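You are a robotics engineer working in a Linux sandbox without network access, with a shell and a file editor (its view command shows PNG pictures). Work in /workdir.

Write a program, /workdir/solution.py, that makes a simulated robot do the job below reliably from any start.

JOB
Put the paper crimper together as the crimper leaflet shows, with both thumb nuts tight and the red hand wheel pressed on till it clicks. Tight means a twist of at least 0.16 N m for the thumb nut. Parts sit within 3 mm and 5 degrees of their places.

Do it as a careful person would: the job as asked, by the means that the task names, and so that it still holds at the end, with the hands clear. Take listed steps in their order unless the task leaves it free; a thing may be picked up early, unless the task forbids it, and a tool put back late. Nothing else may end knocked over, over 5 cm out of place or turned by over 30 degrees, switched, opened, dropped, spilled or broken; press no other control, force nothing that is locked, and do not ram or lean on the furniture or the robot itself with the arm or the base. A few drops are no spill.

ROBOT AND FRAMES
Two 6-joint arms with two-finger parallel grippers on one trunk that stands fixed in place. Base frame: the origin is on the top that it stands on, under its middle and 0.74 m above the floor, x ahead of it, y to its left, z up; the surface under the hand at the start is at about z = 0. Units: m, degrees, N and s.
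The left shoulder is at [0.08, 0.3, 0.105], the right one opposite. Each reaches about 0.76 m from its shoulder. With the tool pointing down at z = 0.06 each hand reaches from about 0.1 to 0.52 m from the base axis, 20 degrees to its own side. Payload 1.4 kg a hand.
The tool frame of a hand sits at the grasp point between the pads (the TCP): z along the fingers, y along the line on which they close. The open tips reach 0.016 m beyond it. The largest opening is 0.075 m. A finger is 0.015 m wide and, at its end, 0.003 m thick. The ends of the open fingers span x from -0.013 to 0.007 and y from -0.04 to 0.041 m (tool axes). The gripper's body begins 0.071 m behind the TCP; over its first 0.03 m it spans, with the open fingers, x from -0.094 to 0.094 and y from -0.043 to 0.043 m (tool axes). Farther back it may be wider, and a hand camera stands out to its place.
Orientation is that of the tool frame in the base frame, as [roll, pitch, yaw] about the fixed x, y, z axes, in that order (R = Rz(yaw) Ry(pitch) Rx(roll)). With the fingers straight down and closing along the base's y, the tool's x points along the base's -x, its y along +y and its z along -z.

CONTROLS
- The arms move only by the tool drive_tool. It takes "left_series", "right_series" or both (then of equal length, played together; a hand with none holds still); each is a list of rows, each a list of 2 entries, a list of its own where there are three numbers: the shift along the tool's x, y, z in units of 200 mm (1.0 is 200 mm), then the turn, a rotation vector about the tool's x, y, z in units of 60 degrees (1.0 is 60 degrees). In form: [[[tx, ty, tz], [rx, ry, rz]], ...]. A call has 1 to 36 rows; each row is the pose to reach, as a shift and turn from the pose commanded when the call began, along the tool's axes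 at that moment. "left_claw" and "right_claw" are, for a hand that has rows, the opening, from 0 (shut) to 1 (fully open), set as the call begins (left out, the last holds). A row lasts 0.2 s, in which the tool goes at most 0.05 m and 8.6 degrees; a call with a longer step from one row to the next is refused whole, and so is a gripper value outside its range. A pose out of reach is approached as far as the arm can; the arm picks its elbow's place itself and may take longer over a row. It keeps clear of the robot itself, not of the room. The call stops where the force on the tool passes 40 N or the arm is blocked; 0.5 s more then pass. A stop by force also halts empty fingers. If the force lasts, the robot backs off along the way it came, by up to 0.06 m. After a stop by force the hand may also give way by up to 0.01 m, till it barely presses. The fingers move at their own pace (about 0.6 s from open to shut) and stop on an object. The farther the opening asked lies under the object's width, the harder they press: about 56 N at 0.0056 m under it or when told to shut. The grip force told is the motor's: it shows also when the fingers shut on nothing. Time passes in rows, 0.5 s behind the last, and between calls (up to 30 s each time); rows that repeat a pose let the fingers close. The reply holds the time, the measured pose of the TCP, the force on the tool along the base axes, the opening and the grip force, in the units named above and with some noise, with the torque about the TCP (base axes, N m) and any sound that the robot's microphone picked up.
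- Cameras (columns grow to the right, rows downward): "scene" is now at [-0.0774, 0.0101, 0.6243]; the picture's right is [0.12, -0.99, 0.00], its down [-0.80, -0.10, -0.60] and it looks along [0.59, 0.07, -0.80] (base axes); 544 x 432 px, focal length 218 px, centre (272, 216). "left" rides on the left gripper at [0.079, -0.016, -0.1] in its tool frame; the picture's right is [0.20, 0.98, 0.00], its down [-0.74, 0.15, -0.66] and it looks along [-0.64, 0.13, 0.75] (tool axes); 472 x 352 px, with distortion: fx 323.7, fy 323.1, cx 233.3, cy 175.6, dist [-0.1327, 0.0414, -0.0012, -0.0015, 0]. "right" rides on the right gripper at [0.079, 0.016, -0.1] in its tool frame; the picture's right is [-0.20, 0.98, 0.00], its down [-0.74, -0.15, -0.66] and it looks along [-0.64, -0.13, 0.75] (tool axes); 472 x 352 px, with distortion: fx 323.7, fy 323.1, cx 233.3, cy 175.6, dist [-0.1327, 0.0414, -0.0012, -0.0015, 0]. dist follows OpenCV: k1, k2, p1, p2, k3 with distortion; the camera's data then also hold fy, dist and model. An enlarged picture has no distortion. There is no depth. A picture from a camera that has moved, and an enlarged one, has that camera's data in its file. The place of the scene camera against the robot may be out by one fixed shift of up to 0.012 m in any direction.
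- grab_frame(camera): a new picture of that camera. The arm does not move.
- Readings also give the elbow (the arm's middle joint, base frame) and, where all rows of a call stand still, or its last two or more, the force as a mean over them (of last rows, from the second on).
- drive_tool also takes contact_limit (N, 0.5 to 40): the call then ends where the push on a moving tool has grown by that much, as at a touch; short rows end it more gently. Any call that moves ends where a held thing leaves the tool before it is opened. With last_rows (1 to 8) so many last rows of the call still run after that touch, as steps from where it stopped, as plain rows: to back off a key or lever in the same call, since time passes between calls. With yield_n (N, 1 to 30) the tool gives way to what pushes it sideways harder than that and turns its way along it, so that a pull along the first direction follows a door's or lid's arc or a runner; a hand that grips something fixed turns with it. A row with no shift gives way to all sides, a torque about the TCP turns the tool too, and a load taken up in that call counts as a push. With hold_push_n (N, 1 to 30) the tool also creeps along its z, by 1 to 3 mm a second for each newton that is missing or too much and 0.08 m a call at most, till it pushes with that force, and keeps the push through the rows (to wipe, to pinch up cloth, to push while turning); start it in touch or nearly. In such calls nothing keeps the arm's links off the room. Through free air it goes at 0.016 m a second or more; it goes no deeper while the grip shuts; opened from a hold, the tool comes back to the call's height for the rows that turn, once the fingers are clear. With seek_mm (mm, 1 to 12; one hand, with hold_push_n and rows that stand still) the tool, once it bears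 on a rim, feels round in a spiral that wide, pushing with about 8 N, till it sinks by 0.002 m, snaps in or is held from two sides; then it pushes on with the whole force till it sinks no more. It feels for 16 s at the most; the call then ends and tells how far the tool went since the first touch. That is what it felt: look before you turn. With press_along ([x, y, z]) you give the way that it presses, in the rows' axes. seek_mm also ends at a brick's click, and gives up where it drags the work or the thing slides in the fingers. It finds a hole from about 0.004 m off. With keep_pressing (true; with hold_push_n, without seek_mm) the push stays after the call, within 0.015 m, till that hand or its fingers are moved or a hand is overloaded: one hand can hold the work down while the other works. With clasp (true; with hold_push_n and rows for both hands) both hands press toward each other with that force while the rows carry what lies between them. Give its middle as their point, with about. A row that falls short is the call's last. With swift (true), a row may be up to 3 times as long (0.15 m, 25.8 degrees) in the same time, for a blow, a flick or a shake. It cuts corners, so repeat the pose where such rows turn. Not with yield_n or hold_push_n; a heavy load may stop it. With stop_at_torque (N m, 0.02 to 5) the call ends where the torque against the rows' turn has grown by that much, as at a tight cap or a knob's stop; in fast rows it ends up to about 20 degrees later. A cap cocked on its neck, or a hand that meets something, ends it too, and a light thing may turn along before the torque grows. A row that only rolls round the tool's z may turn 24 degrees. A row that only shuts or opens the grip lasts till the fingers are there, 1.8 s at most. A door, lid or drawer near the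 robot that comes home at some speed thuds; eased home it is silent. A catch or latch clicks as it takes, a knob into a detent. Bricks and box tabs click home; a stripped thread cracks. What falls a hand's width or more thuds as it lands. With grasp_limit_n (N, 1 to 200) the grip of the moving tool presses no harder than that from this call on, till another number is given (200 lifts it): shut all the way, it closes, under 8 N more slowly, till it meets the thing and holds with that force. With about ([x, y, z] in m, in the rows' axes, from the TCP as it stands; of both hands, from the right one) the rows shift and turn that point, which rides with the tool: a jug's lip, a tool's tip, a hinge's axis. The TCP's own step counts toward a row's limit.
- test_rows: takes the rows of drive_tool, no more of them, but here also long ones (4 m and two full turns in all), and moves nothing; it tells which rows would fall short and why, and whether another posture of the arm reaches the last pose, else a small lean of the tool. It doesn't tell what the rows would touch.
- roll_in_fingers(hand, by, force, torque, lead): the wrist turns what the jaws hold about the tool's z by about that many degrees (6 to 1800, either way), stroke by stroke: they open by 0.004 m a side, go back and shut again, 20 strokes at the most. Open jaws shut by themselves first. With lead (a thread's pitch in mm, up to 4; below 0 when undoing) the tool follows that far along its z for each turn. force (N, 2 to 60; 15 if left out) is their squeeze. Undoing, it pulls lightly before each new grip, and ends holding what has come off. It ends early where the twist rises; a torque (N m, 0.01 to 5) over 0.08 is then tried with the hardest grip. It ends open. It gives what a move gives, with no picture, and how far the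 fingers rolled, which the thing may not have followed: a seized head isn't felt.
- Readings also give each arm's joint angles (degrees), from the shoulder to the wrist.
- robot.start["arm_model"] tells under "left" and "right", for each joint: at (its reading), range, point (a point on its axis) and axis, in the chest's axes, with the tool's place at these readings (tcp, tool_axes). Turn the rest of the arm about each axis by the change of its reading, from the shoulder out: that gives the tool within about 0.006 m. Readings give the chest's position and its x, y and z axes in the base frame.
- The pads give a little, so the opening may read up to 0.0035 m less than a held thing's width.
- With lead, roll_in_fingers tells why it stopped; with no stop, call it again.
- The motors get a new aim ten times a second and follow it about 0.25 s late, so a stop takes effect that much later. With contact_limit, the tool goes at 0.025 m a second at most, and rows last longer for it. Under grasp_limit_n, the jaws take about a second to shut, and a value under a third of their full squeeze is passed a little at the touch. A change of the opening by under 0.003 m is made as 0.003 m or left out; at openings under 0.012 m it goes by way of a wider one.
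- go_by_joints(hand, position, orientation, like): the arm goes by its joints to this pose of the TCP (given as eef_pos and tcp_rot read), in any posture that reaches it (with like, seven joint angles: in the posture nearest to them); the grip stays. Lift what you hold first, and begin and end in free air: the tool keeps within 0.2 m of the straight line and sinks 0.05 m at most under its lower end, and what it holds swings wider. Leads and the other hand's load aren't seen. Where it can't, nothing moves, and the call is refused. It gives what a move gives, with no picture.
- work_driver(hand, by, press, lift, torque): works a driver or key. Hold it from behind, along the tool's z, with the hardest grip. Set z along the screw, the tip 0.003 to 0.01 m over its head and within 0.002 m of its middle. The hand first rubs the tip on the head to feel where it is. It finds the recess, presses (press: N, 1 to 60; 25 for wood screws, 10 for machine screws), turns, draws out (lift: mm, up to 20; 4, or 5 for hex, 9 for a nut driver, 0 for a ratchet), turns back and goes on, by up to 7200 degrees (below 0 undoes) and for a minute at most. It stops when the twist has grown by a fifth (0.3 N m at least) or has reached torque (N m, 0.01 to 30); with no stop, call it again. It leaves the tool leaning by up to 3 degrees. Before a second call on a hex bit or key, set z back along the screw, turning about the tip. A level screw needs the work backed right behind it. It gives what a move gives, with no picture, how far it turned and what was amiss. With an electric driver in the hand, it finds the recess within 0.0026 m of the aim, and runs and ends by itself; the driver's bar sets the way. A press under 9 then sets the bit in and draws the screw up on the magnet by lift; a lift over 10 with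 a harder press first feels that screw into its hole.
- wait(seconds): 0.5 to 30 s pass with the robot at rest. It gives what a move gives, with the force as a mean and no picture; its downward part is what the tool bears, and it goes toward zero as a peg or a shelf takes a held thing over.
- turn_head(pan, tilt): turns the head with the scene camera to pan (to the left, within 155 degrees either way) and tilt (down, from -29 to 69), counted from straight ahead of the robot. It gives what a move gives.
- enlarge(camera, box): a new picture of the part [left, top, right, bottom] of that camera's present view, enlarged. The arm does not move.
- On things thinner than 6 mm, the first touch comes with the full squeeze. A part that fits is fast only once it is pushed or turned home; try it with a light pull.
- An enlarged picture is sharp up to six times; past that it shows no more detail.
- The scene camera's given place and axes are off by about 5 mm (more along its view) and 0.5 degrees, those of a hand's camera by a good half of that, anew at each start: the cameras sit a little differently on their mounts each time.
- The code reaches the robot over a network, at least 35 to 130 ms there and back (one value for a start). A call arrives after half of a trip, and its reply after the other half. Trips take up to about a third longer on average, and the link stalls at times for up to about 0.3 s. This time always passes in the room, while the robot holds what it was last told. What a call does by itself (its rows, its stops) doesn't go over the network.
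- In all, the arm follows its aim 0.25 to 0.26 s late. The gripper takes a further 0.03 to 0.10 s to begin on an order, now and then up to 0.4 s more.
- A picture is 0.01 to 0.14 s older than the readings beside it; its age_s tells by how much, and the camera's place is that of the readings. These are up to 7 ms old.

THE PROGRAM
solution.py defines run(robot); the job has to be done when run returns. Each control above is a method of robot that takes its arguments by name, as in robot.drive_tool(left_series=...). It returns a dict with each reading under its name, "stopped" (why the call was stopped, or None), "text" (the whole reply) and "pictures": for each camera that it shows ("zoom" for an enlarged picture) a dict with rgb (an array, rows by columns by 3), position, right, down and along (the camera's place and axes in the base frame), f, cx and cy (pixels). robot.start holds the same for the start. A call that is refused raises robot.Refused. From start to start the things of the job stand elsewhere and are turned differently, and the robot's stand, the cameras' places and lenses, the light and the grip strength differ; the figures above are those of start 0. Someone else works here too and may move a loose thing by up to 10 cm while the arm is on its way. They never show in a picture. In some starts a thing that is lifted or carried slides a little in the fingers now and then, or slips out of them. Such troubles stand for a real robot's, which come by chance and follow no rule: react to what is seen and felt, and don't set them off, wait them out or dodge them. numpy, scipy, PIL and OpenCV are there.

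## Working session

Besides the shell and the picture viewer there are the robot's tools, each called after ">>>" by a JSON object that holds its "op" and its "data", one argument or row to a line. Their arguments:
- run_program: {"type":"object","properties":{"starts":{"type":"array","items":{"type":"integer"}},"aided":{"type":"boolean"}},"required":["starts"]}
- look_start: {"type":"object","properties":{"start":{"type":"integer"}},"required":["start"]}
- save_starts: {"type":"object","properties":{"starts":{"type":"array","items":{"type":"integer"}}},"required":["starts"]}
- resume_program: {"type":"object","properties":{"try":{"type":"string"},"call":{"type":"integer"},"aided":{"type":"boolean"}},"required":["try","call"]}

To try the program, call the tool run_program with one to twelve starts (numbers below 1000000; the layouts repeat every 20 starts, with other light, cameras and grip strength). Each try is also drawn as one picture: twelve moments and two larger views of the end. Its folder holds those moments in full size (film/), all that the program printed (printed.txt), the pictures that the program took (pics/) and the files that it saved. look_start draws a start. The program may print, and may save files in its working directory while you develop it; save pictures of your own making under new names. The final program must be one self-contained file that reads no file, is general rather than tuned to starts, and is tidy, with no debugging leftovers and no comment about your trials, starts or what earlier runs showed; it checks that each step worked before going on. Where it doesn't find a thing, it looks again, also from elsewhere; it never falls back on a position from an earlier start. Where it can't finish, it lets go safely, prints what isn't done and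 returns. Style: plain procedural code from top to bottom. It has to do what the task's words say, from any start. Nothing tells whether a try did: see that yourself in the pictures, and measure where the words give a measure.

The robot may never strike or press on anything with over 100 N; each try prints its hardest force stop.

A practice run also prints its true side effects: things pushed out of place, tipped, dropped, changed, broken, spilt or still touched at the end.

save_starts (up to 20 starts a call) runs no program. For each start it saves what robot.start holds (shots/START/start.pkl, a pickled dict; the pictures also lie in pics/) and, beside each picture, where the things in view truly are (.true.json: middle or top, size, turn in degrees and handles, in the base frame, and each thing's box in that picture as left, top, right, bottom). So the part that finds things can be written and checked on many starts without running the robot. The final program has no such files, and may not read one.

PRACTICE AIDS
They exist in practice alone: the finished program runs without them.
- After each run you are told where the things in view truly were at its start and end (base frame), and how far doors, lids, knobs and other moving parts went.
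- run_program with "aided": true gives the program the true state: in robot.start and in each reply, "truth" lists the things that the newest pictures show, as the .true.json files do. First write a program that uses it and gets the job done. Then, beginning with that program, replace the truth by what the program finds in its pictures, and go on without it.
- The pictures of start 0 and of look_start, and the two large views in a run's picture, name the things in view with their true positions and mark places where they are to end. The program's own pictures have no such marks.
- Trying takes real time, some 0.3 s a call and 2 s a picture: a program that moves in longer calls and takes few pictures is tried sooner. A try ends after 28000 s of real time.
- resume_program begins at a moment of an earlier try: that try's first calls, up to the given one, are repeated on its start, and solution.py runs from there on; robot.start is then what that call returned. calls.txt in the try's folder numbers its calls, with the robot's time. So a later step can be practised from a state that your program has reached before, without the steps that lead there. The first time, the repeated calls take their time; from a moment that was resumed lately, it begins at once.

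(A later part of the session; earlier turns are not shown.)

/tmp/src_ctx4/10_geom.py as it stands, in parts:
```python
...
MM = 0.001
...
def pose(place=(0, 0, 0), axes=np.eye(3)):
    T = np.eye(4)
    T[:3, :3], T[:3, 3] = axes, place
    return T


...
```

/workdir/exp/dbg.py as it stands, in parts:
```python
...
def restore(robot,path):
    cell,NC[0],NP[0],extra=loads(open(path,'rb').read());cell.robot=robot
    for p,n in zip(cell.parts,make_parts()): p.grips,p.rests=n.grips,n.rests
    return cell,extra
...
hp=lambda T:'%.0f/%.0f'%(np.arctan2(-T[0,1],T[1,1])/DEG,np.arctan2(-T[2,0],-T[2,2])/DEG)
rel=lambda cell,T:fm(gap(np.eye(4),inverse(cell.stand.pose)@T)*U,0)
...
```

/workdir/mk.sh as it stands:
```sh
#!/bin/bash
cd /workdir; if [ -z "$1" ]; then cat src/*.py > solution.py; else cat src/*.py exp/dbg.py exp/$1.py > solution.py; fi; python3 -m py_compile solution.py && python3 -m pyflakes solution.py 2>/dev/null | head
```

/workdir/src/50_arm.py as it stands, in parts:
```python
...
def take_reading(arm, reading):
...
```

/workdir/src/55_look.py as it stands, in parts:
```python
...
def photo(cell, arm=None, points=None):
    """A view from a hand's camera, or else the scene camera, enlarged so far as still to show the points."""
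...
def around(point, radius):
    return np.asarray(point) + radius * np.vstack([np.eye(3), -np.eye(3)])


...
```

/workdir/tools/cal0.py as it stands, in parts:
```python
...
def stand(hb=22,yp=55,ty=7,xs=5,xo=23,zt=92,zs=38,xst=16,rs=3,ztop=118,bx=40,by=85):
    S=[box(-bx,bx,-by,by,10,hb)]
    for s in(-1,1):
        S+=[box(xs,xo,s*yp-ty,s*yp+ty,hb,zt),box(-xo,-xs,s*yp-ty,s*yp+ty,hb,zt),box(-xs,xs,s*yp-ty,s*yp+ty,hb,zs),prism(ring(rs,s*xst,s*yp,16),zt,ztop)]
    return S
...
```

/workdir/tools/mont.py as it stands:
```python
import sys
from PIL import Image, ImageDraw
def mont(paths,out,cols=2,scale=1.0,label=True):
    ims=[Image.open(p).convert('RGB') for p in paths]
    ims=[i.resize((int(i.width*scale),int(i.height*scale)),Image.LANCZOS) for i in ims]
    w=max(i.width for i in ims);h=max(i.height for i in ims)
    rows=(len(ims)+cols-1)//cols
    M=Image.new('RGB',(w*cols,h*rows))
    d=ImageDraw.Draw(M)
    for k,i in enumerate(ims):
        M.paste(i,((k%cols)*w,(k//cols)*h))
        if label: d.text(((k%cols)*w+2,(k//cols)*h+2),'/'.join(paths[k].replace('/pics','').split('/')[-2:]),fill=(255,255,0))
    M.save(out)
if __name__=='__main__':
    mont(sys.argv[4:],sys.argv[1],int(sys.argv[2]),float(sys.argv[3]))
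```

```bash
cd /workdir; awk '/kept s5/,0' runs/026_start0/log.txt | grep -v '^   [ns]' | cut -c1-190 | head -230
```

```text
== kept s5 at call 339
> choose c341 left thumb nut direct right c3.4 w26 15/20>75/20 op 16 16 from [141 -104 17 0 -0 -0] cpu2
 L50 c345 thumb ok sup 0.94/108 0.97/108 0.98/110 1.00/36 dT [-0.2 -0.9 -0.5 -0.1 0.1 -0.1] dP [-0.9 0.3 0.9 0.0 0.5 -0.0] at [139.5 -104.0 17.5 0.0 0.5 -0.4]
 L51 c349 thumb ok sup 0.95/108 0.97/108 0.99/98 1.00/33 dT [-0.4 -0.0 -0.5 -0.0 0.1 0.0] dP [-0.1 -0.3 -0.0 -0.1 0.0 -0.0] at [139.3 -104.3 17.5 -0.1 0.5 -0.4]
 L52 c353 thumb ok sup 0.98/108 0.96/108 0.94/89 1.00/27 dT [-0.1 0.1 -0.4 -0.0 0.1 0.0] dP [-0.2 -0.1 0.1 0.1 -0.1 -0.0] at [139.0 -104.3 17.7 0.0 0.4 -0.5]
> take c355 True cpu3
 L53 c359 thumb ok sup 1.00/83 1.00/77 0.80/30 0.89/169 dT [-1.8 1.3 -0.3 -0.0 0.1 0.3] dP [1.1 0.0 -0.4 -0.0 -0.5 0.0] at [15.9 56.6 139.7 0.7 0.1 73.9]
 L54 c363 thumb ok sup 0.99/83 1.00/85 0.72/28 0.89/124 dT [0.4 -0.2 -0.1 -0.1 -0.1 -0.1] dP [0.1 0.0 -0.1 0.0 0.0 -0.0] at [17.6 55.2 129.1 -0.1 -0.2 75.0]
 L55 c367 thumb ok sup 0.96/83 1.00/85 0.77/29 0.88/121 dT [0.2 -0.1 0.0 -0.0 -0.1 -0.1] dP [0.0 -0.0 -0.0 -0.0 0.0 -0.0] at [17.6 55.1 129.1 -0.2 0.0 74.1]
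 L56 c376 thumb ok sup 0.96/83 1.00/85 0.79/29 0.90/127 dT [0.2 -0.1 -0.1 -0.1 -0.0 -0.0] dP [-0.3 0.0 0.2 0.0 0.2 -0.0] at [17.0 55.0 129.8 -0.2 0.2 73.2]
 L57 c382 thumb ok sup 0.98/83 0.99/85 0.81/28 0.88/115 dT [-0.1 -0.1 0.2 -0.0 -0.0 -0.2] dP [-0.2 -0.0 -0.1 -0.0 0.3 -0.0] at [15.5 54.9 123.2 -0.0 0.1 74.7]
> insert c382 True cpu4
> stroke_ends c382 [np.int64(45), np.int64(-90)] cpu0
> twist c383 h4.2 to -84 went 83.1  M[-0.30 0.14 0.10] F[-2 -4 -4] w24.3 cpu0
> twist c384 h5.9 to 45 went -128.2  M[-0.04 -0.04 -0.04] F[0 1 -0] w42.3 cpu0
> twist c385 h3.9 to -84 went 128.3  M[-0.12 0.00 0.07] F[-2 -1 -0] w24.1 cpu0
> twist c386 h5.6 to 45 went -128.8  M[-0.06 -0.02 0.00] F[2 3 2] w42.1 cpu0
> twist c387 h3.6 to -84 went 129.0  M[-0.20 -0.03 0.05] F[-0 -0 0] w24.6 cpu0
> twist c388 h5.2 to 45 went -128.9  M[0.02 -0.02 -0.05] F[-4 -4 -4] w41.5 cpu0
> twist c389 h4.9 to -84 went 129.0  M[-0.13 0.05 0.04] F[0 0 -0] w24.6 cpu0
> twist c390 h4.9 to 45 went -128.8  M[0.00 0.00 -0.04] F[-3 -2 -4] w41.5 cpu0
> twist c391 h4.6 to -84 went 128.8  M[-0.22 0.16 0.01] F[2 0 0] w24.1 cpu0
> twist c392 h4.5 to 45 went -128.9  M[-0.05 0.00 -0.05] F[-1 -0 -0] w42.1 cpu0
 L58 c395 thumb ok sup 0.96/108 0.99/108 0.97/21 0.90/205 dT [0.3 0.7 -0.0 0.1 -0.0 0.1] dP [0.1 0.3 -0.5 0.2 -0.1 -0.0] at [16.7 55.2 121.0 0.2 0.0 75.0]
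> twist c396 h3.7 to -84 went 129.0  M[-0.35 -0.02 0.04] F[1 1 0] w24.3 cpu0
> twist c397 h3.6 to 45 went -129.0  M[-0.02 -0.07 0.00] F[-1 -1 -1] w42.3 cpu0
> twist c398 h3.3 to -84 went 128.9  M[-0.14 0.02 0.05] F[-2 -2 -1] w24.8 cpu0
> twist c399 h3.2 to 45 went -128.9  M[0.02 0.00 0.00] F[-1 -2 -2] w41.7 cpu0
> twist c400 h2.9 to -84 went 129.1  M[-0.12 0.04 0.10] F[1 1 -0] w24.4 cpu0
> twist c401 h2.9 to 45 went -129.0  M[-0.04 -0.01 -0.05] F[2 2 2] w42.4 cpu0
> twist c402 h2.6 to -84 went 128.8  M[-0.30 -0.02 0.06] F[2 4 1] w24.1 cpu0
> twist c403 h2.5 to 45 went -128.9  M[-0.01 -0.02 -0.02] F[-2 -1 -0] w42.1 cpu0
 L59 c406 thumb ok sup 0.96/108 0.97/108 0.96/14 0.90/205 dT [0.1 0.7 0.1 0.1 0.0 0.1] dP [0.2 0.4 0.0 0.1 -0.2 -0.1] at [16.7 55.3 119.5 0.2 -0.1 75.0]
> twist c407 h2.2 to -84 went 129.1  M[-0.13 0.06 0.03] F[2 2 1] w24.4 cpu0
> twist c408 h2.2 to 45 went -128.6  M[0.04 -0.07 -0.02] F[-5 -4 -5] w42.4 cpu0
> twist c409 h1.9 to -84 went 128.6  M[-0.23 0.11 0.05] F[-2 -0 0] w24.8 cpu0
> twist c410 h1.8 to 45 went -128.9  M[0.03 -0.01 -0.04] F[-0 -1 -1] w41.7 cpu0
> twist c411 h1.5 to -84 went 129.1  M[-0.38 0.09 0.05] F[-0 1 -1] w24.3 cpu0
> twist c412 h1.5 to 45 went -128.9  M[0.00 -0.02 0.01] F[-2 -1 -2] w42.3 cpu0
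> twist c413 h1.2 to -84 went 129.0  M[0.14 0.06 0.03] F[-1 -4 0] w24.1 cpu0
> twist c414 h1.1 to 45 went -129.2  M[0.04 -0.05 -0.02] F[-4 -3 -3] w42.1 cpu0
 L60 c417 thumb ok sup 0.97/108 0.96/108 0.96/14 0.90/202 dT [0.3 0.2 0.1 0.1 -0.0 0.0] dP [0.3 0.3 0.0 0.1 -0.2 -0.0] at [16.8 55.5 118.1 0.2 -0.1 75.0]
> twist c418 h0.8 to -84 went 129.2  M[-0.08 0.00 0.10] F[1 1 -1] w24.8 cpu0
> twist c419 h0.7 to 45 went -128.7  M[-0.03 0.00 -0.07] F[2 2 2] w41.7 cpu0
> twist c420 h0.4 to -84 went 128.6  M[-0.11 0.09 0.08] F[1 -1 1] w24.4 cpu0
> twist c421 h0.4 to 45 went -129.0  M[0.08 0.04 0.03] F[-2 -3 -2] w41.5 cpu0
> twist c422 h0.1 to -84 went 128.9  M[-0.19 0.01 0.04] F[-0 -2 -1] w24.1 cpu0
> twist c423 h0.0 to 45 went -128.8  M[0.00 -0.03 -0.01] F[0 -0 0] w42.1 cpu0
> twist c424 h-0.3 to -84 went 128.6  M[-0.10 -0.11 0.12] F[-3 -5 -0] w24.4 cpu0
> twist c425 h0.0 to 45 went -128.6  M[-0.06 -0.02 -0.05] F[0 0 -0] w42.4 cpu0
 L61 c428 thumb ok sup 0.97/108 0.96/108 0.91/20 0.89/206 dT [-0.2 0.4 -0.2 0.0 0.0 0.1] dP [0.2 0.2 -0.3 0.1 -0.2 -0.0] at [16.9 55.3 116.7 0.2 -0.2 75.0]
   ! 429 drive_tool stopped in row 16 (right hand): the torque grew by the amount asked; the commanded pose is now the measured one []
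> twist c429 h-0.6 to -84 went 51.9 STOP M[0.10 -0.03 -0.18] F[0 0 0] w24.8 cpu0
> twist c430 h0.0 to -10 went 0.8  M[0.16 0.08 0.10] F[1 -0 0] w24.8 cpu0
> is_tight c430 True cpu0
> twist c431 h0.0 to -7 went -1.3  M[0.01 -0.01 0.00] F[-1 -2 -1] w41.7 cpu0
 L62 c434 thumb ok sup 0.99/108 0.95/108 1.00/10 0.89/173 dT [-0.4 0.0 -0.1 -0.0 0.1 0.1] dP [-0.7 0.3 0.1 -0.3 0.1 -0.0] at [16.5 54.5 117.1 -0.3 -0.1 75.0]
> screw c434 True cpu5
 L63 c439 thumb ok sup 0.98/108 0.98/108 1.00/77 0.94/113 dT [0.2 0.0 -0.2 -0.0 -0.0 -0.1] dP [-0.5 0.8 0.3 0.3 0.0 0.1] at [16.1 54.8 117.3 0.3 0.2 75.1]
> check_seat c439 True cpu1
>>> left thumb nut True c439 real 746
== kept s6 at call 439
> choose c441 right thumb nut direct right c3.0 w26 75/20>45/20 op 16 16 from [86 15 17 0 -0 -0] cpu1
 L64 c445 thumb ok sup 0.93/108 0.98/108 0.95/3 0.79/161 dT [0.7 -0.7 -0.7 -0.0 0.0 -0.2] dP [0.2 -0.9 0.4 -0.5 0.1 0.1] at [86.6 14.3 17.4 -0.5 0.1 -0.2]
 L65 c449 thumb ok sup 0.99/108 0.98/108 0.00/0 0.81/213 dT [0.8 -0.2 -0.4 0.0 -0.1 0.0] dP [-0.0 -0.5 0.3 -0.1 0.3 -0.1] at [86.6 13.9 17.7 -0.6 0.4 -0.2]
 L66 c453 thumb ok sup 0.98/108 0.66/108 0.00/0 0.79/219 dT [-0.1 -0.0 -0.3 -0.0 0.0 0.0] dP [0.2 -0.8 -0.4 -0.2 -0.0 0.0] at [86.7 13.0 17.4 -0.8 0.4 -0.2]
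> take c455 True cpu2
 L67 c459 thumb ok sup 0.82/80 0.72/76 0.82/41 0.89/457 dT [-0.6 -0.3 0.2 -0.1 -0.0 0.0] dP [2.4 -0.1 -1.3 0.0 -0.6 0.0] at [-13.2 -55.0 138.7 0.7 -0.8 45.5]
 L68 c469 thumb ok sup 0.71/79 0.59/78 0.87/39 0.92/435 dT [-0.2 -0.3 0.4 0.0 -0.0 -0.1] dP [0.2 -0.0 -0.2 -0.0 0.1 0.0] at [-16.7 -56.1 129.5 0.2 -0.4 45.0]
 L69 c473 thumb ok sup 0.76/79 0.65/77 0.81/31 0.91/459 dT [-0.4 0.1 0.2 0.0 0.0 0.0] dP [0.2 -0.0 -0.1 -0.1 -0.5 -0.0] at [-17.2 -54.9 129.0 0.4 -0.9 48.9]
 L70 c477 thumb ok sup 1.00/79 0.94/82 0.82/38 0.91/464 dT [-0.3 -0.1 0.6 0.1 -0.1 -0.2] dP [-0.0 0.1 -0.1 0.0 -0.3 -0.0] at [-17.2 -55.0 122.1 0.1 0.2 49.0]
> insert c477 True cpu3
> stroke_ends c477 [np.int64(85), np.int64(-90)] cpu0
> twist c478 h4.8 to -84 went 86.6  M[-0.17 0.24 0.07] F[-0 0 1] w24.1 cpu0
> twist c480 h4.9 to 85 went -168.2  M[-0.01 0.00 -0.02] F[-0 0 -1] w42.1 cpu0
> twist c482 h4.6 to -84 went 168.0  M[-0.01 0.18 0.11] F[0 1 0] w24.8 cpu0
> twist c483 h4.4 to 85 went -167.9  M[-0.01 0.02 -0.06] F[1 1 0] w41.7 cpu0
> twist c485 h4.1 to -84 went 167.9  M[-0.21 0.08 0.06] F[-2 -0 1] w24.3 cpu0
> twist c486 h3.9 to 85 went -167.9  M[0.01 -0.03 -0.06] F[-2 -1 -1] w42.3 cpu0
> twist c488 h3.6 to -84 went 168.0  M[-0.28 0.11 0.07] F[0 -1 -1] w24.6 cpu0
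> twist c489 h3.5 to 85 went -168.1  M[0.01 0.07 -0.03] F[1 0 1] w41.5 cpu0
 L71 c492 thumb ok sup 0.95/108 0.93/108 0.70/34 0.88/318 dT [0.4 -0.4 0.8 0.1 -0.0 -0.3] dP [-0.0 0.4 0.3 0.2 0.2 0.3] at [-17.3 -54.7 120.7 0.1 0.2 45.3]
> twist c494 h3.4 to -84 went 167.7  M[-0.12 0.05 0.01] F[-1 0 -0] w24.4 cpu0
> twist c495 h3.3 to 85 went -167.9  M[0.03 -0.04 -0.01] F[-4 -2 -2] w42.4 cpu0
> twist c497 h3.0 to -84 went 168.3  M[-0.26 0.28 -0.02] F[1 -0 -0] w24.4 cpu0
> twist c498 h2.8 to 85 went -168.5  M[0.01 0.00 -0.02] F[-1 -0 -2] w42.4 cpu0
> twist c500 h2.5 to -84 went 168.2  M[-0.18 0.12 0.04] F[-0 -0 1] w24.8 cpu0
> twist c501 h2.3 to 85 went -168.2  M[0.02 -0.03 -0.02] F[-4 -2 -2] w41.7 cpu0
 L72 c504 thumb ok sup 0.96/108 0.90/108 0.87/20 0.89/316 dT [0.6 0.0 0.7 0.1 -0.1 -0.2] dP [-0.0 0.2 0.1 0.2 -0.1 0.3] at [-17.2 -54.8 119.4 0.2 0.0 45.3]
> twist c506 h2.1 to -84 went 168.0  M[0.03 -0.19 0.02] F[-0 -0 1] w24.1 cpu0
> twist c507 h1.9 to 85 went -168.2  M[0.00 -0.03 -0.05] F[-3 -1 -2] w42.1 cpu0
> twist c509 h1.6 to -84 went 168.3  M[-0.14 0.18 0.00] F[-0 1 0] w24.6 cpu0
> twist c510 h1.5 to 85 went -168.1  M[0.00 -0.06 -0.02] F[-2 -1 -2] w41.5 cpu0
> twist c512 h1.2 to -84 went 168.1  M[-0.08 0.08 0.08] F[-1 -0 0] w24.4 cpu0
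> twist c513 h1.0 to 85 went -168.1  M[0.02 -0.03 -0.02] F[0 -1 -0] w42.4 cpu0
 L73 c516 thumb ok sup 0.96/108 0.94/108 0.72/27 0.88/324 dT [0.3 -0.0 0.6 0.1 -0.0 -0.2] dP [-0.1 0.3 -0.0 0.3 0.0 0.3] at [-17.3 -54.8 118.0 0.3 0.1 45.3]
> twist c518 h0.7 to -84 went 167.6  M[0.04 0.02 0.05] F[1 2 2] w24.4 cpu0
> twist c519 h0.5 to 85 went -167.5  M[0.02 0.04 -0.06] F[-0 -1 -1] w42.4 cpu0
> twist c521 h0.2 to -84 went 167.7  M[-0.15 0.08 0.05] F[1 1 0] w24.6 cpu0
> twist c522 h0.1 to 85 went -168.2  M[0.02 -0.04 -0.06] F[-2 -0 -2] w41.5 cpu0
> twist c524 h-0.2 to -84 went 167.9  M[-0.28 0.22 0.07] F[2 0 0] w24.1 cpu0
> twist c525 h0.0 to 85 went -168.0  M[0.02 -0.03 -0.05] F[-4 -1 -3] w42.1 cpu0
 L74 c528 thumb ok sup 0.98/108 0.95/108 0.86/20 0.91/324 dT [-0.0 0.2 0.6 0.1 0.0 -0.1] dP [-0.1 0.1 -0.2 0.3 0.3 0.3] at [-17.1 -55.0 116.8 0.2 0.4 45.3]
> twist c530 h-0.5 to -84 went 167.2  M[0.04 -0.03 0.18] F[1 1 -1] w24.8 cpu0
> twist c531 h0.0 to 85 went -167.1  M[0.01 0.05 -0.06] F[1 1 0] w41.7 cpu0
   ! 532 drive_tool stopped in row 35 (right hand): the held thing left the tool; the commanded pose is now the measured one []
> twist c532 h-0.3 to -84 went 167.4 STOP M[0.01 0.06 -0.02] F[0 0 0] w0.0 cpu0
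> screw c532 False cpu4
 L75 c537 thumb ok sup 0.99/108 0.97/108 0.99/110 0.94/226 dT [-0.0 -1.1 0.0 0.1 0.0 -0.1] dP [-0.3 1.0 -0.0 0.2 0.3 -0.0] at [-17.8 -54.5 117.0 0.0 0.4 45.1]
> check_seat c537 True cpu1
> choose c539 right thumb nut direct right c2.5 w26 30/20>45/20 op 16 16 from [-18 -54 117 0 0 45] cpu1
 L76 c543 thumb ok sup 0.98/109 0.99/109 0.97/102 0.92/375 dT [-0.1 0.1 -0.0 0.0 0.0 0.1] dP [-0.2 -0.6 -0.4 0.3 -0.1 -0.1] at [-17.5 -55.1 116.6 0.4 0.4 45.0]
 L77 c547 thumb ok sup 1.00/108 0.99/108 0.99/74 0.93/376 dT [0.5 -0.6 -0.1 -0.0 0.0 -0.1] dP [-0.0 -0.1 -0.1 -0.1 -0.0 -0.1] at [-17.6 -55.2 116.4 0.2 0.3 44.8]
 L78 c551 thumb ok sup 0.99/108 0.99/108 0.99/52 0.93/405 dT [-0.6 0.6 -0.3 -0.0 0.0 0.2] dP [0.1 -0.4 -0.2 0.0 -0.1 -0.1] at [-17.2 -55.3 116.2 0.3 0.3 44.7]
> take c554 True cpu2
 L79 c558 thumb ok sup 0.99/87 1.00/78 0.95/54 0.65/390 dT [0.1 0.7 -2.0 -0.0 0.2 -0.0] dP [-1.4 0.1 -1.2 0.0 -1.8 0.0] at [-37.7 -51.2 119.7 -0.4 3.7 2.1]
 L80 c568 thumb ok sup 1.00/88 0.99/89 0.98/71 0.93/252 dT [0.4 -0.1 -0.0 -0.1 -0.1 -0.1] dP [-0.4 0.0 -0.6 -0.0 0.7 -0.0] at [-17.4 -55.4 116.7 0.4 0.8 18.0]
 L81 c578 thumb ok sup 1.00/90 1.00/92 0.97/80 0.84/238 dT [0.4 0.6 -0.6 0.0 0.0 -0.2] dP [-0.7 0.1 -0.7 -0.1 -0.7 -0.0] at [-16.0 -55.1 117.0 0.6 0.9 15.4]
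 L82 c588 thumb ok sup 0.99/90 1.00/92 0.99/87 0.94/214 dT [0.0 0.2 -0.7 0.0 0.1 -0.0] dP [1.0 -0.0 -1.2 0.1 -0.9 -0.0] at [-16.8 -55.1 116.5 0.4 0.9 5.6]
 L83 c598 thumb ok sup 1.00/90 1.00/92 1.00/86 0.95/225 dT [-0.3 0.3 -0.3 0.0 0.1 0.0] dP [0.2 -0.0 -0.8 -0.0 -1.4 -0.0] at [-17.1 -55.1 116.5 0.8 0.9 5.7]
 L84 c608 thumb ok sup 0.99/91 0.99/93 0.99/87 0.83/227 dT [0.1 0.0 -0.6 -0.0 0.0 0.0] dP [0.7 -0.1 -1.7 -0.1 -1.0 -0.0] at [-12.1 -55.1 116.0 1.2 0.5 4.8]
 L85 c618 thumb ok sup 0.98/92 0.99/94 0.98/68 0.94/242 dT [-0.2 0.4 -0.2 0.1 0.0 0.1] dP [-0.3 -0.0 -0.4 0.2 -1.2 -0.0] at [-17.6 -54.9 116.6 0.8 0.5 -1.1]
 L86 c628 thumb ok sup 0.98/94 0.98/91 0.87/13 0.79/302 dT [-0.1 0.5 -1.1 -0.0 0.2 0.1] dP [-0.8 0.0 -0.2 -0.0 -1.8 -0.0] at [-23.1 -53.6 116.7 0.8 1.4 -9.9]
 L87 c639 thumb ok sup 0.98/98 0.99/99 0.97/89 0.55/230 dT [-0.3 -0.1 1.4 0.1 0.0 -0.1] dP [-1.0 0.1 -1.4 0.2 3.3 0.0] at [4.5 -52.0 117.4 -0.2 0.4 13.3]
> insert c639 True cpu5
> stroke_ends c639 [np.int64(90), np.int64(-55)] cpu0
   ! 640 drive_tool stopped in row 17 (right hand): the held thing left the tool; the commanded pose is now the measured one []
> twist c640 h0.1 to -49 went 54.6 STOP M[-0.04 -0.03 -0.07] F[0 1 2] w0.0 cpu0
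> screw c640 False cpu0
> search c646 thumb nut True [53 -95 17 0 -0 -11] cpu1
> choose c646 right thumb nut stage[-50 148 17 0 -0 -11] right c6.4 w26 -75/10>60/10 op 16 16 from [53 -95 17 0 -0 -11] cpu26
 L88 c650 thumb FAIL sup 0.00/108 0.00/108 0.97/29 0.93/236 dT [0.0 0.0 0.0 0.0 0.0 0.0] dP [0.0 0.0 0.0 0.0 0.0 0.0] at [53.2 -94.5 16.5 0.0 -0.0 -11.3]
> locate_hand c651 True cpu0
> search c653 thumb nut True [-179 -206 12 85 33 33] cpu1
 L89 c656 thumb ok sup 1.00/29 1.00/7 0.00/122 0.94/241 dT [-0.0 0.0 -0.0 -0.1 0.0 0.0] dP [-0.1 -0.3 -2.0 0.5 -0.3 0.1] at [-179.4 -204.6 12.1 86.1 33.2 33.2]
> take c656 False cpu3
> search c659 thumb nut True [53 -95 17 0 -0 -11] cpu1
> choose c659 right thumb nut stage[-50 148 17 0 -0 -11] right c6.4 w26 -75/10>60/10 op 16 16 from [53 -95 17 0 -0 -11] cpu33
 L90 c663 thumb FAIL sup 0.00/108 0.00/108 0.92/25 0.69/213 dT [0.0 0.0 0.0 0.0 0.0 0.0] dP [0.0 0.0 0.0 0.0 0.0 0.0] at [53.1 -94.6 16.5 0.0 -0.0 -11.3]
> locate_hand c664 True cpu0
> search c667 thumb nut True [-212 -250 13 85 37 37] cpu1
 L91 c670 thumb ok sup 0.75/49 0.93/27 0.00/0 0.92/207 dT [-0.0 0.1 0.0 -0.0 0.0 0.0] dP [-0.5 0.2 0.2 0.8 -1.4 0.0] at [-211.2 -251.1 13.0 85.6 35.9 35.5]
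> take c670 False cpu3
> choose c672 right thumb nut stage[-50 148 18 9 8 78] right c9.1 w26 -33/-31>-0/49 op 16 16 from [-212 -251 13 86 36 35] cpu26
 L92 c676 thumb FAIL sup 0.00/96 0.00/96 0.04/104 0.77/53 dT [0.0 0.0 0.0 0.0 0.0 0.0] dP [0.0 0.0 0.0 0.0 0.0 0.0] at [-211.8 -250.6 13.0 85.6 35.8 35.5]
> locate_hand c677 False cpu0
> search c681 thumb nut False [-143 -360 13 26 -113 -113] cpu1
> take c681 False cpu3
> search c685 thumb nut True [53 -95 17 0 -0 -11] cpu1
> choose c685 right thumb nut stage[-50 148 17 0 -0 -11] right c6.4 w26 -75/10>60/10 op 16 16 from [53 -95 17 0 -0 -11] cpu33
 L93 c689 thumb FAIL sup 0.00/108 0.00/108 0.92/25 0.86/215 dT [0.0 0.0 0.0 0.0 0.0 0.0] dP [0.0 0.0 0.0 0.0 0.0 0.0] at [53.0 -94.6 16.5 0.0 -0.0 -11.3]
> locate_hand c690 True cpu0
> search c692 thumb nut True [-197 -224 12 85 34 34] cpu1
 L94 c695 thumb FAIL sup 0.72/36 1.00/26 0.00/91 0.92/209 dT [0.0 0.0 0.0 0.0 0.0 0.0] dP [0.0 0.0 0.0 0.0 0.0 0.0] at [-196.8 -224.4 12.4 85.4 33.7 33.7]
> take c695 False cpu4
> search c699 thumb nut True [53 -95 17 0 -0 -11] cpu1
> choose c699 right thumb nut stage[-50 148 17 0 -0 -11] right c6.4 w26 -75/10>60/10 op 16 16 from [53 -95 17 0 -0 -11] cpu33
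 L95 c703 thumb FAIL sup 0.00/108 0.00/108 0.92/25 0.90/215 dT [0.0 0.0 0.0 0.0 0.0 0.0] dP [0.0 0.0 0.0 0.0 0.0 0.0] at [53.0 -94.6 16.5 0.0 -0.0 -11.3]
> locate_hand c704 True cpu0
> search c708 thumb nut False [64 -263 16 18 -2 -11] cpu1
> take c708 False cpu4
> search c712 thumb nut True [53 -95 17 0 -0 -11] cpu1
> choose c712 right thumb nut stage[-50 148 17 0 -0 -11] right c6.4 w26 -75/10>60/10 op 16 16 from [53 -95 17 0 -0 -11] cpu30
 L96 c716 thumb FAIL sup 0.00/108 0.00/108 0.92/24 0.90/212 dT [0.0 0.0 0.0 0.0 0.0 0.0] dP [0.0 0.0 0.0 0.0 0.0 0.0] at [53.1 -94.6 16.5 0.0 -0.0 -11.3]
> locate_hand c717 True cpu0
> search c721 thumb nut False [58 -263 15 -179 18 -0] cpu2
> take c721 False cpu3
> search c725 thumb nut True [53 -95 17 0 -0 -11] cpu1
> choose c725 right thumb nut stage[-50 148 17 0 -0 -11] right c6.4 w26 -75/10>60/10 op 16 16 from [53 -95 17 0 -0 -11] cpu31
 L97 c729 thumb FAIL sup 0.00/108 0.00/108 0.96/24 0.92/210 dT [0.0 0.0 0.0 0.0 0.0 0.0] dP [0.0 0.0 0.0 0.0 0.0 0.0] at [53.0 -94.6 16.5 0.0 -0.0 -11.4]
> locate_hand c730 True cpu0
> search c734 thumb nut False [13 -143 22 72 -66 -66] cpu1
> take c734 False cpu3
> search c738 thumb nut True [53 -95 17 0 -0 -11] cpu1
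> choose c738 right thumb nut stage[-50 148 17 0 -0 -11] right c6.4 w26 -75/10>60/10 op 16 16 from [53 -95 17 0 -0 -11] cpu30
 L98 c742 thumb FAIL sup 0.00/108 0.00/108 0.92/25 0.88/214 dT [0.0 0.0 0.0 0.0 0.0 0.0] dP [0.0 0.0 0.0 0.0 0.0 0.0] at [53.0 -94.6 16.5 0.0 -0.0 -11.3]
> locate_hand c743 True cpu0
> search c747 thumb nut False [21 -142 22 22 117 115] cpu1
> take c747 False cpu3
> search c751 thumb nut True [53 -95 17 0 -0 -11] cpu1
> choose c751 right thumb nut stage[-50 148 17 0 -0 -11] right c6.4 w26 -75/10>60/10 op 16 16 from [53 -95 17 0 -0 -11] cpu28
 L99 c755 thumb FAIL sup 0.00/107 0.00/107 0.96/23 0.92/209 dT [0.0 0.0 0.0 0.0 0.0 0.0] dP [0.0 0.0 0.0 0.0 0.0 0.0] at [53.1 -94.6 16.6 0.0 -0.0 -11.3]
> locate_hand c756 True cpu0
> search c760 thumb nut False [61 -261 17 18 -3 -11] cpu2
> take c760 False cpu3
> search c764 thumb nut True [53 -95 16 0 -0 -11] cpu1
> choose c764 right thumb nut stage[-50 148 17 0 -0 -11] right c6.4 w26 -75/10>60/10 op 16 16 from [53 -95 16 0 -0 -11] cpu25
 L100 c768 thumb FAIL sup 0.00/108 0.00/108 0.95/22 0.93/199 dT [0.0 0.0 0.0 0.0 0.0 0.0] dP [0.0 0.0 0.0 0.0 0.0 0.0] at [52.9 -94.6 16.3 0.0 -0.0 -11.3]
> locate_hand c769 True cpu0
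> search c773 thumb nut False [54 -263 15 -179 18 -0] cpu2
> take c773 False cpu3
>>> right thumb nut False c773 real 1764
```

```bash
cd /workdir; grep -nE '^ *(52[6-9]|53[0-4]|63[89]|64[01])[ :.]' runs/026_start0/calls.txt | cut -c1-420; head -3 runs/026_start0/calls.txt | cut -c1-300; awk '/twist c530/,/L75/' runs/026_start0/log.txt | cut -c1-200; awk '/L87 /,/search c646/' runs/026_start0/log.txt | cut -c1-200
```

```text
526:526 980.2 s enlarge
527:527 980.3 s enlarge
528:528 980.3 s enlarge
529:529 988.7 s drive_tool
530:530 989.8 s drive_tool
531:531 996.2 s drive_tool
532:532 1004.3 s drive_tool
533:533 1005.7 s drive_tool
534:534 1007.8 s drive_tool
638:638 1132.2 s enlarge
639:639 1132.3 s enlarge
640:640 1137.9 s drive_tool
641:641 1139.9 s drive_tool
1 0.2 s enlarge
2 0.3 s enlarge
3 1.1 s enlarge
> twist c530 h-0.5 to -84 went 167.2  M[0.04 -0.03 0.18] F[1 1 -1] w24.8 cpu0
> twist c531 h0.0 to 85 went -167.1  M[0.01 0.05 -0.06] F[1 1 0] w41.7 cpu0
   ! 532 drive_tool stopped in row 35 (right hand): the held thing left the tool; the commanded pose is now the measured one []
> twist c532 h-0.3 to -84 went 167.4 STOP M[0.01 0.06 -0.02] F[0 0 0] w0.0 cpu0
> screw c532 False cpu4
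   s [0.0 0.0 28.0] short [-0.0 -0.7 0.5 -0.2 0.2 0.0] F [1 -2 -0] w 41.7
 L75 c537 thumb ok sup 0.99/108 0.97/108 0.99/110 0.94/226 dT [-0.0 -1.1 0.0 0.1 0.0 -0.1] dP [-0.3 1.0 -0.0 0.2 0.3 -0.0] at [-17.8 -54.5 117.0 0.0 0.4 45.1]
 L87 c639 thumb ok sup 0.98/98 0.99/99 0.97/89 0.55/230 dT [-0.3 -0.1 1.4 0.1 0.0 -0.1] dP [-1.0 0.1 -1.4 0.2 3.3 0.0] at [4.5 -52.0 117.4 -0.2 0.4 13.3]
> insert c639 True cpu5
> stroke_ends c639 [np.int64(90), np.int64(-55)] cpu0
   ! 640 drive_tool stopped in row 17 (right hand): the held thing left the tool; the commanded pose is now the measured one []
> twist c640 h0.1 to -49 went 54.6 STOP M[-0.04 -0.03 -0.07] F[0 1 2] w0.0 cpu0
> screw c640 False cpu0
   s [0.0 0.0 19.8] short [1.3 3.2 -5.1 0.2 -0.1 -0.7] F [-0 -1 -2] w 0.0
> search c646 thumb nut True [53 -95 17 0 -0 -11] cpu1
```

```bash
cd /workdir; cat tools/dev.py tools/z.py tools/s.sh tools/sub.py; ls runs/026_start0/pics | tail -5; ls runs/026_start0/pics | wc -l; df -h . | tail -1
```

```text
import sys,pickle,glob,time
for _f in sorted(glob.glob('/workdir/src/[1-8]*.py')): exec(compile(open(_f).read(),_f,'exec'))
np.set_printoptions(precision=2,suppress=True,linewidth=170)
U=np.r_[[1000]*3,[57.3]*3]
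def toolpose(rd,h): return pose(rd[h+'_eef_pos'],Rotation.from_euler('xyz',rd[h+'_tcp_rot'],degrees=True).as_matrix())
def draw(view,things,others=(),s=1.25):
    im=cv2.resize(np.ascontiguousarray(view.rgb[:,:,::-1]).astype(np.uint8),None,fx=s,fy=s,interpolation=cv2.INTER_CUBIC)
    for th in things:
        l=outline(view,th,others)
        for (u,v),r in zip(l.uv*s,l.rim): im[int(v),int(u)]=(0,0,255) if r else (255,0,0);im[int(v),int(u)-1]=(0,255,255)
    return im
def tile(ims,cols,out='/workdir/view/a.png'):
    h=max(i.shape[0] for i in ims);w=max(i.shape[1] for i in ims);r=(len(ims)+cols-1)//cols
    M=np.zeros((h*r,w*cols,3),np.uint8)
    for k,i in enumerate(ims): M[k//cols*h:k//cols*h+i.shape[0],k%cols*w:k%cols*w+i.shape[1]]=i
    cv2.imwrite(out,M)
import json
class Mosaic:
    """fake robot: enlarge from a 6x mosaic"""
    def __init__(s,n):
        s.cell,M,s.full=pickle.load(open(f'/workdir/runs/010_start{n}/mosaic.pkl','rb'))
        f=s.full;s.big=cv2.resize(f['rgb'],None,fx=6,fy=6,interpolation=cv2.INTER_CUBIC);s.n=0
        for b,p in M:
            k=6*f['f']/p['f'];A=np.array([[k,0,6*f['cx']-k*p['cx']+.5*k-.5],[0,k,6*f['cy']-k*p['cy']+.5*k-.5]])
            w=cv2.warpAffine(p['rgb'],A,s.big.shape[1::-1],flags=cv2.INTER_CUBIC);m=cv2.erode(cv2.warpAffine(np.ones(p['rgb'].shape[:2],np.uint8),A,s.big.shape[1::-1]),np.ones((7,7)))>0
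            s.big[m]=w[m]
        c=s.cell;c.robot=s;c.parts=make_parts();c.board=frame(c.stand.pose);c.fixture=[(form,c.stand) for form in (STAND,MAT,STUDS,RAILS,PEGS)]
        for a in c.arms: a.touching=False
        pass;c.room=[(form,c.stand) for form in (RISERS,BOARD,TABLE,LEAFLET)]+c.room[-1:]
        s.truth=json.load(open(glob.glob(f'/workdir/shots/{n}/pics/*scene.true.json')[0]))['things']
    def enlarge(s,camera,box):
        s.n+=1;p=dict(s.full);k=544/(box[2]-box[0]);c=s.big[6*box[1]:6*box[3],6*box[0]:6*box[2]]
        p['rgb']=cv2.resize(c,None,fx=k/6,fy=k/6,interpolation=cv2.INTER_AREA if k<6 else cv2.INTER_CUBIC);p['f']*=k;p['cx']=(p['cx']-box[0])*k;p['cy']=(p['cy']-box[1])*k
        return {'pictures':{'zoom':p}}
import io
def loads(b):
    class P(pickle.Unpickler):
        def persistent_load(s,n): return eval(n)
    return P(io.BytesIO(b)).load()
def fm(v,n=1): return '['+' '.join(f'%.{n}f'%x for x in v)+']'
VIEWS=[];_photo=photo
def photo(*a):
    v=_photo(*a);VIEWS.append(v);del VIEWS[:-3];return v
class Replay:
    def __init__(s,pics): s.pics=list(pics)
    def enlarge(s,**k):
        p=dict(s.pics.pop(0));p['rgb']=cv2.imdecode(p['rgb'],1);return {'pictures':{'zoom':p}}
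def relook(d,k):
    st,pics=pickle.load(open(f'/workdir/runs/{d}/L{k:03d}.pkl','rb'));cell,arm,part,points,a=loads(st);cell.robot=Replay(pics)
    T0=true_pose(arm,arm.q);P0=part.frame.pose;ok=look(cell,arm,part,points,*a);o=surroundings(cell)
    sp=[support([v],[part.thing],o) for v in VIEWS]+[support(VIEWS[:2],cell.fixture,o)];W=inverse(cell.stand.pose)@world(part.frame)
    print(d[-7:],k,part.name[:5],'ok' if ok else 'FAIL',' '.join('%.2f/%d'%x for x in sp),'dT',fm(gap(T0,arm.tool.pose)*U),'dP',fm(own_gap(P0,part.frame.pose)*U),'at',fm(gap(np.eye(4),W)*U))
    return cell,arm,part
import sys;sys.path.insert(0,'/workdir/tools')
from dev import *
ims=[]
for a in sys.argv[1:]:
    d,k,js=a.split(':');cell,arm,part=relook(d,int(k))
    for j in js:
        v=Record(**vars(VIEWS[int(j)]));v.rgb=255*(v.rgb/255)**.7
        im=draw(v,cell.fixture+[part.thing],surroundings(cell),1.41);ims.append(im[(im.shape[0]-492)//2:][:492,(im.shape[1]-660)//2:][:,:660])
tile(ims,2)
#!/bin/bash
# summary of runs: tools/s.sh 026
for d in /workdir/runs/$1*; do echo "## $(basename $d): $(grep '^>>>' $d/log.txt | awk '{printf "%s ", ($(NF-3)=="True"?"":"FAIL") $(NF-2)}')"; grep -E 'False|FAIL|NONE|stage|^   !|hunt' $d/log.txt | grep -vE 'torque grew|^> hunt c[0-9]+ None cpu0' | cut -c1-${2:-150} | head -${3:-12}; done
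def sub(p,a,b,n=1):
    s=open('/workdir/src/'+p).read();assert a in s,(p,a);open('/workdir/src/'+p,'w').write(s.replace(a,b) if n==0 else s.replace(a,b,n))
def func(p,name,new):
    import re
    s=open('/workdir/src/'+p).read();m=re.search(r'^def %s\(.*?(?=^\S|\Z)'%name,s,re.S|re.M);assert m,name
    old=m.group(0);tail=old[len(old.rstrip('\n')):]
    open('/workdir/src/'+p,'w').write(s.replace(old,(new.strip('\n')+tail) if new.strip() else ''))
832_zoom.png
833_zoom.json
833_zoom.png
834_zoom.json
834_zoom.png
834
/dev/vda        252G  4.1G   78G   6% /
```

```bash
cd /workdir; cat > exp/e16.py <<'EOF'
def run(robot):
    s=robot.start
    print(s['text'][:1500])
    cell,extra=restore(robot,'/workdir/runs/026_start0/s6.pkl')
    for arm in cell.arms: take_reading(arm,s)
    arm=cell.arms[1]
    print('tool in stand',rel(cell,arm.tool.pose),hp(arm.tool.pose))
    P=(cell.stand.pose@np.array([-17,-55,117,1000])*MM)[:3]
    for k,v in enumerate([photo(cell,arm),photo(cell,None,around(P,0.04))]):
        cv2.imwrite('v%d.png'%k,np.ascontiguousarray(v.rgb[:,:,::-1]).astype(np.uint8))
EOF
./mk.sh e16
```

```text
(no output)
```

>>> {"op": "resume_program", "data": {
  "try": "026_start0",
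  "call": 532
}}

```text
start 0: the program ran to its end; ended at 1005 s after 2 calls; force stops 0; side effects: pc nut1 is still touched; picture: runs/027_start0/film.png
truly, at the start (base frame, m): driving roller middle [0.265, 0.14, 0.024], turned 10.0 degrees; idler roller middle [0.327, 0.146, 0.024], turned -5.0 degrees; pressure block middle [0.225, -0.196, 0.023], turned -56.0 degrees; pressure block middle [0.231, -0.116, 0.023], turned 3.0 degrees; bridge plate middle [0.363, -0.236, 0.023], turned -90.0 degrees; thumb nut middle [0.446, -0.154, 0.017], turned -83.0 degrees; thumb nut middle [0.392, -0.035, 0.017], turned -144.0 degrees; hand wheel middle [0.404, 0.136, 0.03], turned -180.0 degrees; crimper project board middle [0.337, -0.05, 0.014], turned -90.0 degrees; crimper stand middle [0.305, -0.05, 0.064], turned -90.0 degrees; crimper leaflet middle [0.589, -0.053, 0.133], turned -87.0 degrees; purple scrapbook album middle [0.617, 0.525, 0.048], turned -95.0 degrees; grey scrapbook album middle [0.617, 0.525, 0.016], turned -87.0 degrees; red twine spool middle [0.677, -0.58, 0.04], turned 90.0 degrees; green twine spool middle [0.637, -0.66, 0.04], turned 90.0 degrees
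truly, at the end (base frame, m): driving roller middle [0.305, -0.06, 0.046], turned 0.0 degrees; idler roller middle [0.305, -0.05, 0.073], turned 180.0 degrees; pressure block middle [0.305, -0.106, 0.091], turned -90.0 degrees; pressure block middle [0.305, 0.004, 0.091], turned -90.0 degrees; bridge plate middle [0.305, -0.05, 0.107], turned -90.0 degrees; thumb nut middle [0.322, 0.005, 0.117], turned -50.0 degrees; thumb nut middle [0.288, -0.105, 0.117], turned 146.0 degrees; hand wheel middle [0.404, 0.136, 0.03], turned -180.0 degrees; crimper stand middle [0.305, -0.05, 0.064], turned -90.0 degrees; crimper project board middle [0.337, -0.05, 0.014], turned -90.0 degrees; crimper leaflet middle [0.589, -0.053, 0.133], turned -87.0 degrees; purple scrapbook album middle [0.617, 0.525, 0.048], turned -95.0 degrees; grey scrapbook album middle [0.617, 0.525, 0.016], turned -87.0 degrees
time_s: 1004.3
left_eef_pos: [0.2805, 0.4183, 0.159]
left_tcp_rot: [-179.7, 20.6, -153.5]
left_ft_force: [-0.7, 0.4, 0.4]
left_wrist_torque: [-0.01, -0.01, -0.01]
left_grip_width: 0.0426
left_grip_force: 0.0
left_joint angles: [-28.6, -13.7, 0.0, 108.8, 64.3, 89.0, -2.0]
left_elbow: [0.023, 0.2799, 0.362]
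right_eef_pos: [0.3001, -0.1136, 0.1353]
right_tcp_rot: [-178.4, 24.8, 148.8]
right_ft_force: [0.0, 0.1, 0.4]
right_wrist_torque: [-0.02, 0.03, -0.05]
right_grip_width: 0.0
right_grip_force: 3.3
right_joint angles: [43.5, 4.4, 0.0, 97.0, 73.3, 114.3, 73.9]
right_elbow: [0.089, -0.2718, 0.368]
right joints allow a turn about the tool's z of: [40.0, -200.0]
chest position: [-0.0001, 0.0001, 0.105]
chest axes: [[1.0, 0.0, 0.0], [0.0, 1.0, 0.0], [0.0, 0.0, 1.0]]
head pan, tilt: [7.0, 53.3]
stopped in row 35 (right hand): the held thing left the tool; the commanded pose is now the measured one
tool in stand [-7 -61 133 49 148 -10] -36/25
```

```bash
cd /workdir; python3 tools/mont.py view/a.png 2 1.2 runs/027_start0/v0.png runs/027_start0/v1.png
```

```text
(no output)
```

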